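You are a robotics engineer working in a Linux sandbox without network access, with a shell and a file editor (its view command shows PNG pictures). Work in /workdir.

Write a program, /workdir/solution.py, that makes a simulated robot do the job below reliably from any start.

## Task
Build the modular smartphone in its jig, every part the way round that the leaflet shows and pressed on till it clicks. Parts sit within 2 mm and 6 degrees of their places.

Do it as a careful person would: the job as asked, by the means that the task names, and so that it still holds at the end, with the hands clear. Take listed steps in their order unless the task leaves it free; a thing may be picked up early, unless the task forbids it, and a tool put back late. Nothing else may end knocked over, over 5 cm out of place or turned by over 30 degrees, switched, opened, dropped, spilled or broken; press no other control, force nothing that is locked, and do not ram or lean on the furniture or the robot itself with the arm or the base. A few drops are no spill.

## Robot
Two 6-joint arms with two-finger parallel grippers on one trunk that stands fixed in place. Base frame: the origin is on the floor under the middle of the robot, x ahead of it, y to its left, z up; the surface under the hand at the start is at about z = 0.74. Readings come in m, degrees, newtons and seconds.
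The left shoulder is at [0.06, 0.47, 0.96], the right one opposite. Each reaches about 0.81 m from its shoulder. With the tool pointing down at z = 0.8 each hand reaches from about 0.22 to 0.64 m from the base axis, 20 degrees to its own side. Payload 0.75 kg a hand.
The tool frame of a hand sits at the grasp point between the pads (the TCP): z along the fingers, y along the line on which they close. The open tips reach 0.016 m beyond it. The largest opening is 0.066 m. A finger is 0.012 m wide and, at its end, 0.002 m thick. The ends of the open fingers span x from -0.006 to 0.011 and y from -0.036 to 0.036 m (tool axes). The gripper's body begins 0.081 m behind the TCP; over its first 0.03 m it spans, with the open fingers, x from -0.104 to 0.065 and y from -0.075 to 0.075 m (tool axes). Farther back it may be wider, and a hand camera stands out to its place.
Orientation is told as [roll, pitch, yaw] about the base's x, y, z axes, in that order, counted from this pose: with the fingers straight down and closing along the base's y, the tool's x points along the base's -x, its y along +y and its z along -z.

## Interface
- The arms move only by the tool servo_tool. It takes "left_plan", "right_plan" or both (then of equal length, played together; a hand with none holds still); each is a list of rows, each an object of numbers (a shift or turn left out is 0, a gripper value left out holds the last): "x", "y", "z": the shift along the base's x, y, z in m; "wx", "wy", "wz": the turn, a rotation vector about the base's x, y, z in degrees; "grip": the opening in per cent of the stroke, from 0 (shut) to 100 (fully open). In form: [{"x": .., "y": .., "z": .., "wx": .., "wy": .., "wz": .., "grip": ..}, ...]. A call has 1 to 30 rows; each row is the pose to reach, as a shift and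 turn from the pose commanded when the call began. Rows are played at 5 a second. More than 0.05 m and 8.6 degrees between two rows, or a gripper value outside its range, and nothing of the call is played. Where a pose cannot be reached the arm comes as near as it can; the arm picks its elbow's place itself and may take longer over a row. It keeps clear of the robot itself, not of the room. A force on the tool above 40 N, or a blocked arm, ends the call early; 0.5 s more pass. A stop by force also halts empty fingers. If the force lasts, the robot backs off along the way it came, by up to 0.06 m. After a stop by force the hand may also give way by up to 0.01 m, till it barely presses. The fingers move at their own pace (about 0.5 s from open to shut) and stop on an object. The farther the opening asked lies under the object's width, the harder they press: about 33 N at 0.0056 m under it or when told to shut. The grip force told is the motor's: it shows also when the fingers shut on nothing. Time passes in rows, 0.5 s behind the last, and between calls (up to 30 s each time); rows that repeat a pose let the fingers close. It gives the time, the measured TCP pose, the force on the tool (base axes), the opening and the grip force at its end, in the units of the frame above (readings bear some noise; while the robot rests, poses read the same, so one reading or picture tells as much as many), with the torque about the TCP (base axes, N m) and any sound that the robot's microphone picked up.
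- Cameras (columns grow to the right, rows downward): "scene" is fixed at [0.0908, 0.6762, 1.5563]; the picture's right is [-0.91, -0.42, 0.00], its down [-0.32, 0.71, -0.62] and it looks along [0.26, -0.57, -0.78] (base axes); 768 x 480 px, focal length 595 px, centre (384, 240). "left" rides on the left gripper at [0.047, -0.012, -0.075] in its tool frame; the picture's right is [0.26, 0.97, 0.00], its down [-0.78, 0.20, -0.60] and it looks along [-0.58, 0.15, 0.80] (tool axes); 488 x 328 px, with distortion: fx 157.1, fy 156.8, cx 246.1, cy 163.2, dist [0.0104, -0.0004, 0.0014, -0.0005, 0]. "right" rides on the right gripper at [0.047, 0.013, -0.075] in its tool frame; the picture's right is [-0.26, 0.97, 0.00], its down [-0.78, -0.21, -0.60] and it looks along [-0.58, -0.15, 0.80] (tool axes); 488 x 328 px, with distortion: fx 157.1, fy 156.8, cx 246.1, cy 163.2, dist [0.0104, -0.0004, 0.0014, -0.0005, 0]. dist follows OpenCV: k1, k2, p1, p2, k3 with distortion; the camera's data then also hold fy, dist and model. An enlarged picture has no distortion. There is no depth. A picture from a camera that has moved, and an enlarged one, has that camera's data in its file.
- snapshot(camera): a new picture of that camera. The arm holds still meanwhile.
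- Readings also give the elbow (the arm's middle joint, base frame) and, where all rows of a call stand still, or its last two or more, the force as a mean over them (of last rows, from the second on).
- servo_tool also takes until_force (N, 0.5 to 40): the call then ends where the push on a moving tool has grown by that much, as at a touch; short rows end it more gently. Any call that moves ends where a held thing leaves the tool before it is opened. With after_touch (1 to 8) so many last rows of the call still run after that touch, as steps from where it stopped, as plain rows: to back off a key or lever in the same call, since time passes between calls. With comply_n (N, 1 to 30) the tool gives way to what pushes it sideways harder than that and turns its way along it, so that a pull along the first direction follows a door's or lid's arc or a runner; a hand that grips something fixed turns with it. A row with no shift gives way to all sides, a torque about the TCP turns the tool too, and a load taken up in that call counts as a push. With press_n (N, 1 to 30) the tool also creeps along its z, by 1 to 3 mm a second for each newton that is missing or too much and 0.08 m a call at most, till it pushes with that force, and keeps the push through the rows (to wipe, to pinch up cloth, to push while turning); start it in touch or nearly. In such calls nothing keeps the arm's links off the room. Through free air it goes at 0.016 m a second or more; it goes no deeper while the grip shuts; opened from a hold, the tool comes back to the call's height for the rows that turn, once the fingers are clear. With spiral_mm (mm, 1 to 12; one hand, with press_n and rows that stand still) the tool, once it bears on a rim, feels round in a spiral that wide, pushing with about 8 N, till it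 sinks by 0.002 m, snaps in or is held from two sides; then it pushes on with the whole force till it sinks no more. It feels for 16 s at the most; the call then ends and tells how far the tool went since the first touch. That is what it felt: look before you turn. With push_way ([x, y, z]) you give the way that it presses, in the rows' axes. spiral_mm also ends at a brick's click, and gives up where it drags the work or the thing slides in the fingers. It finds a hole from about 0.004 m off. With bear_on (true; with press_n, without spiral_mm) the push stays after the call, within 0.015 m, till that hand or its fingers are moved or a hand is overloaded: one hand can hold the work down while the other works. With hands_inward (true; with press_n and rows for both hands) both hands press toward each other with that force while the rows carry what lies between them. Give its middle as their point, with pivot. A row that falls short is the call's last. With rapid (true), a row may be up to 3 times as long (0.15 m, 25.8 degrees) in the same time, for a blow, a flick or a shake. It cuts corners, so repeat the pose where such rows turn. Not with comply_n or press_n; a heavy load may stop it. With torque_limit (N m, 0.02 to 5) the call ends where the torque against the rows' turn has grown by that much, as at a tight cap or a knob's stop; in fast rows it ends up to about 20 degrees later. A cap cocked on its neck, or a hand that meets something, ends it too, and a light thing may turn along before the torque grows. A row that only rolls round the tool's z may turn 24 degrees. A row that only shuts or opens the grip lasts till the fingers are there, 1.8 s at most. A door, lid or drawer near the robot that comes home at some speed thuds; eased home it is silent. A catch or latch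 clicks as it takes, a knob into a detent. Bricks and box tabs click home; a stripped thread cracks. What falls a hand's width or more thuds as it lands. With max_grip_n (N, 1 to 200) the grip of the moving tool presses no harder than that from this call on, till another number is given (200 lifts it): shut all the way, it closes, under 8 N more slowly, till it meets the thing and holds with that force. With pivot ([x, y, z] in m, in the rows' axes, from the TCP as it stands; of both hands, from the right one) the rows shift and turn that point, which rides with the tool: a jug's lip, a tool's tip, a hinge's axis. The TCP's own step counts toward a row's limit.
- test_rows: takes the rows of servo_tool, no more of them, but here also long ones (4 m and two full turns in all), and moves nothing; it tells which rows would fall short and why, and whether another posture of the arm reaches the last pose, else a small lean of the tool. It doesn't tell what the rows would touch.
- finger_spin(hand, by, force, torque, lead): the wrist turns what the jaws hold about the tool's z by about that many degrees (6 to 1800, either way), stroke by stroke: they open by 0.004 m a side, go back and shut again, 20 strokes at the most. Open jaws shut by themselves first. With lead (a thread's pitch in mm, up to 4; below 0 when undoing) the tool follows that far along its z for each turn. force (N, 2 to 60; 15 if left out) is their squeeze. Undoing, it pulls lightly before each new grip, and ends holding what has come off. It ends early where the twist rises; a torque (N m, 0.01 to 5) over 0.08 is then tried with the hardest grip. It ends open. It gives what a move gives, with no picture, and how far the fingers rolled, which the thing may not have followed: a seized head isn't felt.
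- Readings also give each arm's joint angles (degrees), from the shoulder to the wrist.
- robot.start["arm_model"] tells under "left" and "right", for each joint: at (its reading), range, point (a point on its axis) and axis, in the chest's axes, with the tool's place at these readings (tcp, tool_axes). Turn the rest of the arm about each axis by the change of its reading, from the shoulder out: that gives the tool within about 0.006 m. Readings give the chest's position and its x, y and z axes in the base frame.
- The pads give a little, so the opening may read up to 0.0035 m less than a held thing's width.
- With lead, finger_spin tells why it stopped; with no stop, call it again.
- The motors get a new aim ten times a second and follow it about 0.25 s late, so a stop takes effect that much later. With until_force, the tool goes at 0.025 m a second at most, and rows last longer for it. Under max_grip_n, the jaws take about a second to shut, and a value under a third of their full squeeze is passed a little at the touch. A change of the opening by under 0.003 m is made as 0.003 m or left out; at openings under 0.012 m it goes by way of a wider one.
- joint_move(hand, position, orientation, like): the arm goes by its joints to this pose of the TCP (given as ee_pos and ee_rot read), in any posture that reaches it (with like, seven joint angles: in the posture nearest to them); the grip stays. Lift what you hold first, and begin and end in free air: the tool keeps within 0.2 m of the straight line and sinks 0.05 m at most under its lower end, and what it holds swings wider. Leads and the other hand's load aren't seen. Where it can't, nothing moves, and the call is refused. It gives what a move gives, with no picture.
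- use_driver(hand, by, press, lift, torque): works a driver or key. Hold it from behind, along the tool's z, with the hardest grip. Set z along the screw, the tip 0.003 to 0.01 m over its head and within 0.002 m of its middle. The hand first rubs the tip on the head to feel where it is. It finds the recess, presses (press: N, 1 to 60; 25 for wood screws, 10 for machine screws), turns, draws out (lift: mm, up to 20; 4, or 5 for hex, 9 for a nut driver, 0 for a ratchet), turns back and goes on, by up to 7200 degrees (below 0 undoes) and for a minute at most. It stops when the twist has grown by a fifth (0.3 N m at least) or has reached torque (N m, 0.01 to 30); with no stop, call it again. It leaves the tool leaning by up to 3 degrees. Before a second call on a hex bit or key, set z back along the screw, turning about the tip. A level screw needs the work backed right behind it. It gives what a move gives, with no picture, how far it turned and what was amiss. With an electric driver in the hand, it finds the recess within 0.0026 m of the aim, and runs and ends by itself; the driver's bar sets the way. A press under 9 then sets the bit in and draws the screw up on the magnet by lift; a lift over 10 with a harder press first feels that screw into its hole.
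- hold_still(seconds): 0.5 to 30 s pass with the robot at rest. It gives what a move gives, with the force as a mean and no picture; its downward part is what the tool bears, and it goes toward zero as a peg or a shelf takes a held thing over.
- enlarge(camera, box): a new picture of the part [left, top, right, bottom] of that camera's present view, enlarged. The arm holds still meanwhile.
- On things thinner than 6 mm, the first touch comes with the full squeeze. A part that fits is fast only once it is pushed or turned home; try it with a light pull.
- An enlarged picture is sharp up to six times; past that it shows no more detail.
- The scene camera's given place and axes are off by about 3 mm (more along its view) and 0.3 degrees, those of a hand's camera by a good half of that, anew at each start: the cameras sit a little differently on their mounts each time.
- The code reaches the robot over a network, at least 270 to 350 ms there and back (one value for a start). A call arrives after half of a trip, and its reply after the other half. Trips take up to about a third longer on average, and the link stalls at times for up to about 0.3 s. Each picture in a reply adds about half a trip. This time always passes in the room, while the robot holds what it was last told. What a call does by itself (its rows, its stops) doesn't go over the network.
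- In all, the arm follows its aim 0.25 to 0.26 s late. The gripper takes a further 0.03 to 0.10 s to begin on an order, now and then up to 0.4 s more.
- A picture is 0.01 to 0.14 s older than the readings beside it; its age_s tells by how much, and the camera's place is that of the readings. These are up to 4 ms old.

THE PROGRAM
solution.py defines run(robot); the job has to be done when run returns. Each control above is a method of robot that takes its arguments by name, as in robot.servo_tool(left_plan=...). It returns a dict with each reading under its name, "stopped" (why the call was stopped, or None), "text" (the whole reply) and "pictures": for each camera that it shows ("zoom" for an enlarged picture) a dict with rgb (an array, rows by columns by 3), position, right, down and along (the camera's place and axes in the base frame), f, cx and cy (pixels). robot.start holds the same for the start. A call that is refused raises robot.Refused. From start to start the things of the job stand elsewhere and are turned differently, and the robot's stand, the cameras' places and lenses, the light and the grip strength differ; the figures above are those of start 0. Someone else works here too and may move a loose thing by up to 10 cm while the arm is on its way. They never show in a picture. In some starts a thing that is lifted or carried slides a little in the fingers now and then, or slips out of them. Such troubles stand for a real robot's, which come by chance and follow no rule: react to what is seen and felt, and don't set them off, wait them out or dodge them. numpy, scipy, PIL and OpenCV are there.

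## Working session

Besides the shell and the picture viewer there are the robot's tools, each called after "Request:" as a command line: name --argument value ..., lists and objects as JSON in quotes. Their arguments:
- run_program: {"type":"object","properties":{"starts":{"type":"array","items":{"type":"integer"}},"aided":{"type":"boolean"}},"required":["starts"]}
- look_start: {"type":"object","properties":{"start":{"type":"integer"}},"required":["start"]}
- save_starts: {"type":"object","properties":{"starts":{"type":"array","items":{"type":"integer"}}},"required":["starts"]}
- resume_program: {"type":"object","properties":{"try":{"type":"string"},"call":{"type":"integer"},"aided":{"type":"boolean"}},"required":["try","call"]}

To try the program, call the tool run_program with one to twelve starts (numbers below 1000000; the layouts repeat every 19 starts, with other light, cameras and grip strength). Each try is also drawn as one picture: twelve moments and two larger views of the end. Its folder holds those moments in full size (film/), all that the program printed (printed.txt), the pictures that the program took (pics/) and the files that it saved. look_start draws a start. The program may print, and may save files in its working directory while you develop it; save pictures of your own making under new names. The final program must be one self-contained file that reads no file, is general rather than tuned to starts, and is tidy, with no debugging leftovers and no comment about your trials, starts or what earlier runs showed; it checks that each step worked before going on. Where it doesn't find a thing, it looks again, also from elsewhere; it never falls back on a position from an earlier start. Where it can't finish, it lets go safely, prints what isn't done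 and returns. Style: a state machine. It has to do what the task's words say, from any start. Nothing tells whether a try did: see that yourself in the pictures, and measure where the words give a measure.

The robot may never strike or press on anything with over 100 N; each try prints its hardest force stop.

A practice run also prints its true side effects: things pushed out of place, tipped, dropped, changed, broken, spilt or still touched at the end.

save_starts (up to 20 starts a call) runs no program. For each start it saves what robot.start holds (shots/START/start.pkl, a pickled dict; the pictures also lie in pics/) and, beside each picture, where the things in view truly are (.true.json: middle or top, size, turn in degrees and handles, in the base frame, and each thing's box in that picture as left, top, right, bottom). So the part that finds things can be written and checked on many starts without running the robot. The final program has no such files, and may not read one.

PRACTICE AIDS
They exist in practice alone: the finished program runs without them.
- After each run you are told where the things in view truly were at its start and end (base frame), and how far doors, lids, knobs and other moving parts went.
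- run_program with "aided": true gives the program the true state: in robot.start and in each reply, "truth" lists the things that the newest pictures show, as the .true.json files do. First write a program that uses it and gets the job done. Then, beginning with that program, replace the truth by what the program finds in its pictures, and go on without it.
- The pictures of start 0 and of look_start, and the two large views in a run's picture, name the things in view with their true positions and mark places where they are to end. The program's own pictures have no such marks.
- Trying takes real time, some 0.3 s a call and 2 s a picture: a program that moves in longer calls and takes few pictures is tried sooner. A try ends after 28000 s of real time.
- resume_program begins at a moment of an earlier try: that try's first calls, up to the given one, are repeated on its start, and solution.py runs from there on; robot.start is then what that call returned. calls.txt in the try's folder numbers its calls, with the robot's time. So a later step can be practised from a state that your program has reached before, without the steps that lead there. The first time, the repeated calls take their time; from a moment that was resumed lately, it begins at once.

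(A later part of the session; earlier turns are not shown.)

```bash
cd /workdir && cat dev/p4_plan.py
```

```text
# ---------------------------------------------------------------- planning

TABLE = 740.0
CARRY = 790.0  # the height at which the fingertips, or what they hold, cross the bench

# The leaflet's order, with each part's seat in the frame.
SEATS = {name: (*POCKETS[name], 0) for name in ("battery", "logic board", "silver camera", "gold camera", "earpiece", "red camera")}
SEATS["chip shield"] = (-45, -17, 3)
SEATS.update({name: (*POCKETS[name], 0) for name in ("vibration module", "headphone module", "socket board", "card reader", "speaker")})
SEATS.update({"flex strip": (9.5, 3.8, 3), "back shell": (0, 0, 0), "lens bezel": (-52, 22, SIZES["back shell"][2])})

# Where the fingertips take hold of a part, and along which directions they may close.
HOLDS = {name: ((0, 0, 1.0 if SIZES[name][2] < 4 else 1.6), (0, 90, 180, 270)) for name in SEATS}
HOLDS.update({"battery": ((0, 0, 2.2), (0, 90, 180, 270)), "socket board": ((0, 0, 1.0), (0, 180)),
              "flex strip": ((0, 0, 2.6), (0, 180)), "back shell": ((6, 0, 16), range(0, 360, 30))})
# Where a part is pressed.
PRESS_POINTS = {name: [(0, 0)] for name in SEATS}
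PRESS_POINTS.update({"flex strip": [(-50.5, 0), (50.5, 0)], "back shell": [(6, 0)]})

TILTS = np.arange(-40, 41, 4)
RELAY_COST = 2.5
HAND_POINTS = np.array([(x, side * y, z) for x, y, z in ((-106, 25, -97), (-37, 75, -97), (33, 75, -97), (63, 35, -85)) for side in (-1, 1)], float)
ROBOT = Body("robot", np.eye(4), [block(0, 0, 360, 1300, 800, 840, BLACK), *[disc(60, y, 160, 840, 1000, BLACK) for y in (-470, 470)]])


def leaning_tip(point, turn, tilt, shift):
    """A pose of the fingertips, tilted about the line on which they close, with their lower corner
    at the height of point, and their middle moved by up to shift so that this corner is near point."""
    slant = np.radians(tilt)
    return pose(point, about("z", turn) @ FINGERS_DOWN) @ pose((np.clip(tilt / 6, -shift, shift), 0, -TIP_WIDTH / 2 * abs(np.sin(slant))), about("y", tilt))


class Grips:
    """The ways to hold a part: the poses of the fingertips in the part's axes, and the widths that they close on."""

    def __init__(self, name):
        point, turns = HOLDS[name]
        ways = list(itertools.product(turns, TILTS))
        self.poses = np.array([leaning_tip(point, turn, tilt, 2.5) for turn, tilt in ways])
        self.widths = np.array([34 if name == "back shell" else SIZES[name][int(turn % 180 == 0)] for turn, _ in ways])

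    def crowding(self, at, spare, obstacles):
        """The cost of each way for how near the fingers come to other things, opened by spare mm."""
        outline = np.array([(x * (5 + 0.25 * up), side * (out + 0.45 * up), -up, 1)
                            for x in (-1, 0, 1) for side in (-1, 1) for out, up in ((0.1, 0), (2, 0), (2, 2), (2, 5), (2, 12))])
        points = outline + (self.widths + spare)[:, None, None] / 2 * np.sign(outline) * (0, 1, 0, 0)
        points = (points @ (at @ self.poses).transpose(0, 2, 1))[..., :3]
        near = [body for body in obstacles if distance(at[:3, 3], [body]) < 70]
        return 0.4 * np.maximum(1 - distance(points, near).min(1), 0) ** 2 + np.maximum(self.widths + 9 - STROKE, 0)


def strain(arm, tips, jig):
    """How awkward each of these poses of the fingertips is for an arm; infinite where it is out of reach.
    The hand keeps away from the robot, and from the leaflet, which leans back beyond the work."""
    _, _, elbow, roll, pitch, twist = arm.joints_for(tips).T
    raised_elbow = arm.joints_for(raised(tips, 40))[:, 2]
    tilt = np.degrees(np.arccos(np.clip(-tips[:, 2, 2], -1, 1)))
    slant = np.degrees(np.arccos(-tips[:, 2, :3] @ unit(arm.tip_in_tool[:3, 3] - arm.mount[:3, 3])))
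    hand = HAND_POINTS @ tips[:, :3, :3].transpose(0, 2, 1) + tips[:, None, :3, 3]
    leaflet = np.maximum(jig[0, 3] + 95, tips[:, :1, 3] + 45) + 0.5 * (hand[..., 2] - TABLE) - hand[..., 0]
    room = np.minimum(distance(hand, [ROBOT]), leaflet).min(1)
    cost = (tilt / 18) ** 2 + (slant / 70) ** 2 + np.maximum(34 - elbow, 0) / 12 + (twist / 400) ** 2 + (np.maximum(15 - room, 0) / 10) ** 2
    return np.where((elbow > 22) & (raised_elbow > 18) & (pitch > 12) & (np.abs(roll) < 100) & (np.abs(twist) < 165), cost, np.inf)


def easiest(arms, tips, jig):
    """The arm and the pose that are least awkward."""
    costs = np.array([strain(arm, tips, jig) for arm in arms])
    if not np.isfinite(costs.min()):
        raise Trouble("out of reach")
    arm, way = np.unravel_index(costs.argmin(), costs.shape)
    return arms[arm], tips[way]


def viewpoints(arms, point, height, turns=(0,)):
    """Poses of the fingertips that point at a place from that far, upright or leaning toward a shoulder."""
    tips = []
    for arm, turn, tilt in itertools.product(arms, turns, range(0, 51, 5)):
        lean = Rotation.from_rotvec(tilt * unit(np.cross(UP, arm.shoulder - point)), degrees=True).as_matrix()
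        tips.append(pose(point, lean @ about("z", turn) @ FINGERS_DOWN) @ pose((0, 0, -height)))
    return np.array(tips)


def resting_places(part, others, arms):
    """Level poses for a part with free room around, on a board, on its pad, or on the table between
    the other things. Those that are nearest to both shoulders are taken, and those nearest to the part."""
    boards = [body for body in others if body.name in BOARDS]
    outline = ConvexHull(np.vstack([body.corners() for body in [part, *others]])[:, :2])
    grid = np.array(list(itertools.product(*map(np.arange, outline.min_bound, outline.max_bound, (10, 10)))))
    grid = grid[(grid @ outline.equations[:, :2].T + outline.equations[:, 2]).max(1) < -10]
    length, width, _ = SIZES[part.name]
    outer = np.array([(x * length, y * width, 0) for x in np.linspace(-0.5, 0.5, 9) for y in (-0.5, 0, 0.5)])
    feet = outer * (1.2 if length > 90 else 0.7) + (3, 0, 0) * np.sign(outer) - UP
    places = []
    for level in (TABLE, TABLE + BOARD_TOP, TABLE + POST_TOP):
        higher = [Body(body.name, body.pose, [solid]) for body in others for solid in body.solids[:None if body in boards else 2]
                  if apply(body.pose, solid.corners)[:, 2].max() > level + 1]
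        spots = np.c_[grid, np.full(len(grid), level)]
        spots = spots[(distance(spots, higher) > min(length, width) / 2 + 11) & ((level == TABLE) | (distance(spots - UP, boards) < 0))]
        orders = [np.argsort(np.max([np.linalg.norm(spots - end, axis=1) for end in ends], axis=0))[:80]
                  for ends in ([arm.shoulder for arm in arms], [part.pose[:3, 3]])]
        for yaw, order in itertools.product(yaw_of(boards[-1].pose) + np.arange(0, 360, 30), orders):
            turn, at = about("z", yaw), spots[order, None]
            free = distance(at + outer @ turn.T, higher).min(1) > 11
            free &= (level == TABLE) | (distance(at + feet @ turn.T, boards).max(1) < 0)
            places += [pose(spot, turn) for spot in at[free, 0][:18:6]]
    return places


class Route:
    """How a part gets from where it lies toward its seat: the arm, the grip, and where it is set down.
    If no one grip suits both places, the part is first set down in between and taken anew."""

    def __init__(self, part, seat, others, arms, jig, may_rest):
        grips = Grips(part.name)
        parts = [body for body in others if body.name in SEATS]

        def costs(at):
            return np.array([strain(arm, at @ grips.poses, jig) for arm in arms])

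        taking = costs(part.pose) + grips.crowding(part.pose, 8, others)
        seating = costs(seat) + grips.crowding(seat, 4, parts)
        self.goal, total = seat, taking + seating
        self.cost = total.min()
        if may_rest and self.cost > taking.min() + seating.min() + RELAY_COST:
            for place in resting_places(part, others, arms):
                resting = costs(place)
                cost = (taking + resting).min() + (resting + seating).min() + RELAY_COST
                if cost < self.cost:
                    self.goal, self.cost, total = place, cost, taking + resting
        if not np.isfinite(self.cost):
            raise Trouble("out of reach")
        arm, way = np.unravel_index(total.argmin(), total.shape)
        self.arm, self.grip, self.width, self.last = arms[arm], grips.poses[way], grips.widths[way], self.goal is seat
```

```bash
cd /workdir && cat dev/dbg.py && cat tmp/fv.py && cat dev/v.py && cat tmp/pl.py && cat tmp/s1.py && cat solution.py
```

```text
"""development harness: logs calls and fits"""
import sys; sys.path.insert(0,'/workdir/dev')
import numpy as np, pickle, os, time, cv2, traceback
np.set_printoptions(precision=2,suppress=True,linewidth=200)
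from PIL import Image
class Logged:
    def __init__(s,robot): s._r=robot; s.start=robot.start; s.Refused=robot.Refused; s.log=[]; s.n=0
    def __getattr__(s,name):
        f=getattr(s._r,name)
        def call(**k):
            s.n+=1; r=f(**k)
            s.log.append((s.n,name,k,{a:b for a,b in r.items() if a not in('pictures',)}))
            return r
        return call
FITS=[]
def patch(sol,robot):
    init=sol.Fit.__init__
    def new(self,views,frame,doubt,*a,**k):
        init(self,views,frame,doubt,*a,**k)
        lite=[]
        for p,b,o in views:
            q=p.moved(p.pose); q.rgb=p.rgb.astype(np.uint8)
            lite.append((q,[(x.name,x.pose,x.solids is sol.FINGERS[1]) for x in b],[(x.name,x.pose,x.solids is sol.FINGERS[1]) for x in o]))
        FITS.append(dict(n=robot.n,views=lite,frame=frame,doubt=doubt,a=a,k=k,motion=self.motion,score=self.score,count=self.count,found=self.found))
        d=sol.to_vector(sol.inverse(frame)@self.motion@frame)
        print('   fit#%d @%d'%(len(FITS)-1,robot.n),[x.name for x in views[0][1]][:2],'score %.2f n %d'%(self.score,self.count),d,'sd',self.doubt[:3],file=LOG)
    sol.Fit.__init__=new
LOG=sys.stdout
def harness(robot,sol,body,quiet=False):
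    global LOG
    if quiet: LOG=open('log.txt','w')
    r=Logged(robot); patch(sol,r)
    try: body(r)
    finally:
        LOG.flush()
        pickle.dump((robot.start,r.log),open('log.pkl','wb')); pickle.dump(FITS,open('fits.pkl','wb'))
# usage: fv.py run cols zoom fitnumbers...
import sys; sys.path.insert(0,'/workdir/dev')
from v import *
def fits(run): return pickle.load(open(glob.glob(f'/workdir/runs/{run}*/fits.pkl')[0],'rb'))
def bodies(l): return [Body(n,T,FINGERS[1 if f else -1] if n=='finger' else None) for n,T,f in l]
def views(F):
    out=[]
    for p,b,o in F['views']:
        q=p.moved(p.pose); q.rgb=p.rgb.astype(np.float32); out.append((q,bodies(b),bodies(o)))
    return out
if __name__=='__main__':
    FF=fits(sys.argv[1]); ims=[]
    for i in sys.argv[4:]:
        F=FF[int(i)]
        for p,b,o in views(F):
            im=overlay(p,[x.moved(F['motion']@x.pose) for x in b],o,z=float(sys.argv[3])*488/p.size[0])
            cv2.putText(im,'%s @%d %.2f'%(i,F['n'],F['score']),(4,16),0,.55,(255,0,255),2); ims.append(im)
    tile(ims,int(sys.argv[2]))
import sys; sys.path.insert(0,'/workdir/dev')
import build; build.build()
from sol import *
import pickle,glob,json,time
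from u import load,save
np.set_printoptions(precision=2,suppress=True,linewidth=200)
TN={'slim black battery':'battery','green logic board':'logic board','blue socket board':'socket board','large silver camera':'silver camera','gold camera':'gold camera','small red camera':'red camera','grey earpiece':'earpiece','black speaker box':'speaker','white card reader':'card reader','purple headphone module':'headphone module','copper vibration module':'vibration module','chip shield':'chip shield','amber flex strip':'flex strip','orange back shell':'back shell','black lens bezel':'lens bezel','smartphone frame':'jig'}
def truth(things):
    return {TN[t['name']]:flat(t['centre'][0]*1e3,t['centre'][1]*1e3,t['foot_top_z'][0]*1e3+(FLOOR_HEIGHT-14 if 'frame' in t['name'] else 0),t['yaw']) for t in things if t['name'] in TN}
def readpose(r,h): return pose(1e3*np.array(r[h+'_ee_pos']),Rotation.from_euler('xyz',r[h+'_ee_rot'],degrees=True).as_matrix()@np.diag([-1.,1,-1]))
def overlay(p,bodies,others=[],z=2,gamma=.8):
    im=cv2.resize((255*(p.rgb/255)**gamma).astype(np.uint8),None,fx=z,fy=z,interpolation=cv2.INTER_CUBIC)
    e=Edges(p,bodies,others)
    if len(e.points):
        o,c=e.find(p,e.points,2)
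        for q,a,b in zip(p.project(e.points)[0],o,c):
            cv2.circle(im,tuple(np.round(((q+.5)*z-.5)*16).astype(int).tolist()),14,(0,255,0) if abs(a)<1 and b>.3 else (255,0,0),-1,cv2.LINE_AA,4)
    return im
def render(p,bodies):
    W,H=p.size; uv=np.dstack(np.meshgrid(np.arange(W),np.arange(H))).reshape(-1,2).astype(float)
    return Cast(p,uv,bodies).colour.reshape(H,W,3)
def tile(ims,cols,name='a'):
    h=max(i.shape[0] for i in ims);w=max(i.shape[1] for i in ims)
    M=np.zeros((h*((len(ims)+cols-1)//cols),w*cols,3),np.uint8)
    for k,i in enumerate(ims): M[k//cols*h:k//cols*h+i.shape[0],k%cols*w:k%cols*w+i.shape[1]]=i
    save(M,name)
import sys; sys.path.insert(0,'dev')
from v import *
LL=pickle.load(open('tmp/layouts.pkl','rb'))
class R: start=pickle.load(open('shots/0/start.pkl','rb'))
arms=[Arm(R,'left'),Arm(R,'right')]
a=arms[0]; assert np.allclose(a.backward(a.forward(a.joints)),a.joints) and np.allclose(a.backward(np.array([a.forward(a.joints)]*2))[1],a.joints)
def tilt(T): return np.degrees(np.arccos(-T[2,2]))
print('   '+' '.join(n[:8].ljust(8) for n in SEATS))
for s in map(int,sys.argv[1:]) if sys.argv[1:] else LL:
    W={n:Body(n,p) for n,p in LL[s].items()}; jig=W['jig'].pose; row=[]; t=time.time()
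    for n in SEATS:
        seat=jig@pose(SEATS[n]); txt=''
        for k in range(2):
            try: r=Route(W[n],seat,[b for m,b in W.items() if m!=n],arms,jig,k==0)
            except Trouble: txt+='XX'; break
            txt+='%s%d'%(r.arm.side[0].upper(),tilt(r.grip)+.5)+('x' if abs(r.grip[0,1])>.7 else 'y')
            if k==0: c=r.cost
            W[n].pose=r.goal
            if r.last: break
            txt+='(%d,%d,%d)'%tuple(r.goal[:3,3]-(0,0,740))
        W[n].pose=seat; row.append((txt+('!%d'%c if c>8 else '')).ljust(4))
    print('%2d'%s,' '.join(row),'%.0fs'%(time.time()-t),flush=True)
import sys; sys.path.insert(0,'dev')
from v import *
LL=pickle.load(open('tmp/layouts.pkl','rb'))
for s in range(19):
    p=Picture(pickle.load(open(f'shots/{s}/start.pkl','rb'))['pictures']['scene']); T=LL[s]; row=[]; t=time.time()
    for n in ('jig','left board','right board','back shell','battery'):
        z=757 if n=='jig' else 740
        at=flat(400,100,z,-90); B=[Body(n,at)]+[Body(k,at@flat(x,y,12)) for k,(x,y) in BOARDS.get(n,{}).items()]
        hits=search(p,B,[],at[:3,3],520,range(0,360,6),3 if n!='battery' else 2,2)
        e=[difference(M@at,T[n]) for sc,M in hits]
        row.append('%s %.2f/%.2f d%3d y%4d'%(n[:5],hits[0][0],hits[1][0],np.hypot(*e[0][:2]),e[0][5]))
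    print(s,' | '.join(row),'%.0fs'%(time.time()-t),flush=True)
import sys; sys.path.insert(0,'/workdir/dev')
import dbg, sol, pickle
from sol import *
def run(robot): dbg.harness(robot,sol,body,True)
DOWN=FINGERS_DOWN
def around(p,r): return p+r*np.array(list(itertools.product((-1,1),(-1,1),(0,))))
def body(robot):
    T=pickle.load(open('/workdir/tmp/layouts.pkl','rb'))[3]
    W={n:Body(n,p) for n,p in T.items()}
    L,R=Arm(robot,'left'),Arm(robot,'right'); a=L
    R.travel(pose((300,-420,1000),DOWN))
    def say(tag,tip=None):
        r=a.reply; print(robot.n,tag,'t %.1f'%r['time'],'' if tip is None else a.miss(tip),'F',a.force,'open %.1f'%a.opening,r['stopped'] or '',[l for l in r['text'].split('\n') if not l.startswith(('left','right_','chest','time'))],file=dbg.LOG)
    def register(names,span=90,coarse=False):
        pic=a.photo(around(a.tip[:3,3]*(1,1,0)+(0,0,750),span)); B=[W[n] for n in names]; hide=a.bodies()
        M=np.eye(4)
        if coarse:
            sc,M=search(pic,B,hide,B[0].pose[:3,3],40,range(-10,11,4),1.5)[0]
        fit=Fit([(pic,[b.moved(M@b.pose) for b in B],hide)],M@B[0].pose if coarse else a.tip,(10,10,10,4,4,4) if coarse else (3,3,2,.1,.1,.2),(16,10,6,4,2) if coarse else (8,4,2))
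        if fit.score>.4: a.learn(inverse(fit.motion@M)@a.true_tool(a.joints))
    def settle(tip,tol):
        n=robot.n; a.settle(tip,tol); say('settled in %d'%(robot.n-n),tip)
    up=raised
    jig=W['jig'].pose
    a.travel(pose(jig[:3,3]+80*UP,DOWN)); print(a.calibrate()); register(['jig'],130,True)
    a.travel(pose(jig[:3,3]+(30,0,40),about('z',90)@DOWN)); register(['jig'],110,True)
    seated=[]
    for name,ax,h in (('logic board',0,.6),('gold camera',90,1.5),('earpiece',90,1.5),('chip shield',0,1),('vibration module',0,1.2),('socket board',0,.6),('card reader',90,1.2)):
        print('=====',name,file=dbg.LOG)
        part=W[name]; width=SIZES[name][1 if ax==90 else 0]
        grip=pose((0,0,h),about('z',ax+90)@DOWN)
        tip=part.pose@grip
        a.travel(up(a.tip,40),up(tip,50),up(tip,20),opening=width+14)
        left=['left board']+[n for n in BOARDS['left board'] if n not in seated]
        register(left,110,not seated)
        settle(up(tip,9),(2,2,1.5))
        pic=a.photo(around(part.pose[:3,3],max(SIZES[name][:2])*.6+4))
        fit=Fit([(pic,[part],a.bodies())],part.pose,(2,2,.3,.01,.01,3),(16,8,4,2)); part.pose=fit.motion@part.pose
        tip=part.pose@grip
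        settle(tip,(1,.8,1))
        a.play([a.joints]*3,opening=width-6,touching=True); say('closed',tip)
        a.held=Body(name,inverse(a.tip)@part.pose); print('held',to_vector(a.held.pose@grip),file=dbg.LOG)
        a.travel(up(tip,10),up(tip,30)); say('lifted')
        def held():
            B=a.bodies(); pic=a.photo(around(B[2].pose[:3,3],max(SIZES[name][:2])*.6+4))
            fit=Fit([(pic,B[2:],B[:2])],B[2].pose,(2,2,.3,1,1,3),(16,8,4,2)); a.held.pose=inverse(a.tip)@fit.motion@B[2].pose
            print('held',to_vector(a.held.pose@grip),file=dbg.LOG)
        held()
        seat=jig@pose((*POCKETS[name],0)) if name in POCKETS else jig@pose((-45,-17,3))
        goal=lambda: seat@inverse(a.held.pose)
        a.travel(up(goal(),50),up(goal(),15)); register(['jig']+seated,80)
        settle(up(goal(),6),(1.5,1.5,.8)); register(['jig']+seated,45)
        for i in range(8):
            a.land(up(goal(),2),-2*UP); say('landed',goal())
            if np.abs(a.miss(goal())[:2]).max()<.8: break
            a.play([a.aim_for(up(goal(),5))]*3); say('up',goal())
        register(['jig']+seated,45); held(); say('now',goal())
        a.play([a.joints]*3,opening=width+3,touching=True); say('opened',goal())
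        a.held=None; a.travel(up(a.tip,15)); 
        def seen():
            pic=a.photo(around(seat[:3,3],max(SIZES[name][:2])*.6+20))
            fit=Fit([(pic,[W['jig']]+[W[n] for n in seated],a.bodies()+[Body(name,seat)])],a.tip,(1,1,1,.1,.1,.2),(8,4,2)); a.learn(inverse(fit.motion)@a.true_tool(a.joints))
            fit=Fit([(pic.moved(a.view.pose),[Body(name,seat)],a.bodies()+[W['jig']])],seat,(.5,.5,2,4,4,2),(12,8,4,2))
        seen()
        top=seat@pose((0,0,SIZES[name][2]+1.5),about('z',ax+90)@DOWN)
        a.play([a.joints]*3,opening=0); settle(up(top,4),(1.5,1.5,1.5))
        for i in range(8):
            a.land(top,-2*UP); say('landed',top)
            if np.abs(a.miss(top)[:2]).max()<1.2: break
            a.play([a.aim_for(up(top,3))]*3)
        base=a.joints+a.lead; lean=a.leaning(-UP)
        for n in range(3,40,3):
            a.play([base+n*lean]*3,touching=True); say('press %d'%n,top)
            if a.force[2]>28: break
        a.play([base]*2,touching=True); say('eased',top)
        a.travel(up(top,16)); a.play([a.joints]*3,opening=40); say('clear'); seen()
        part.pose=seat; seated.append(name)
```

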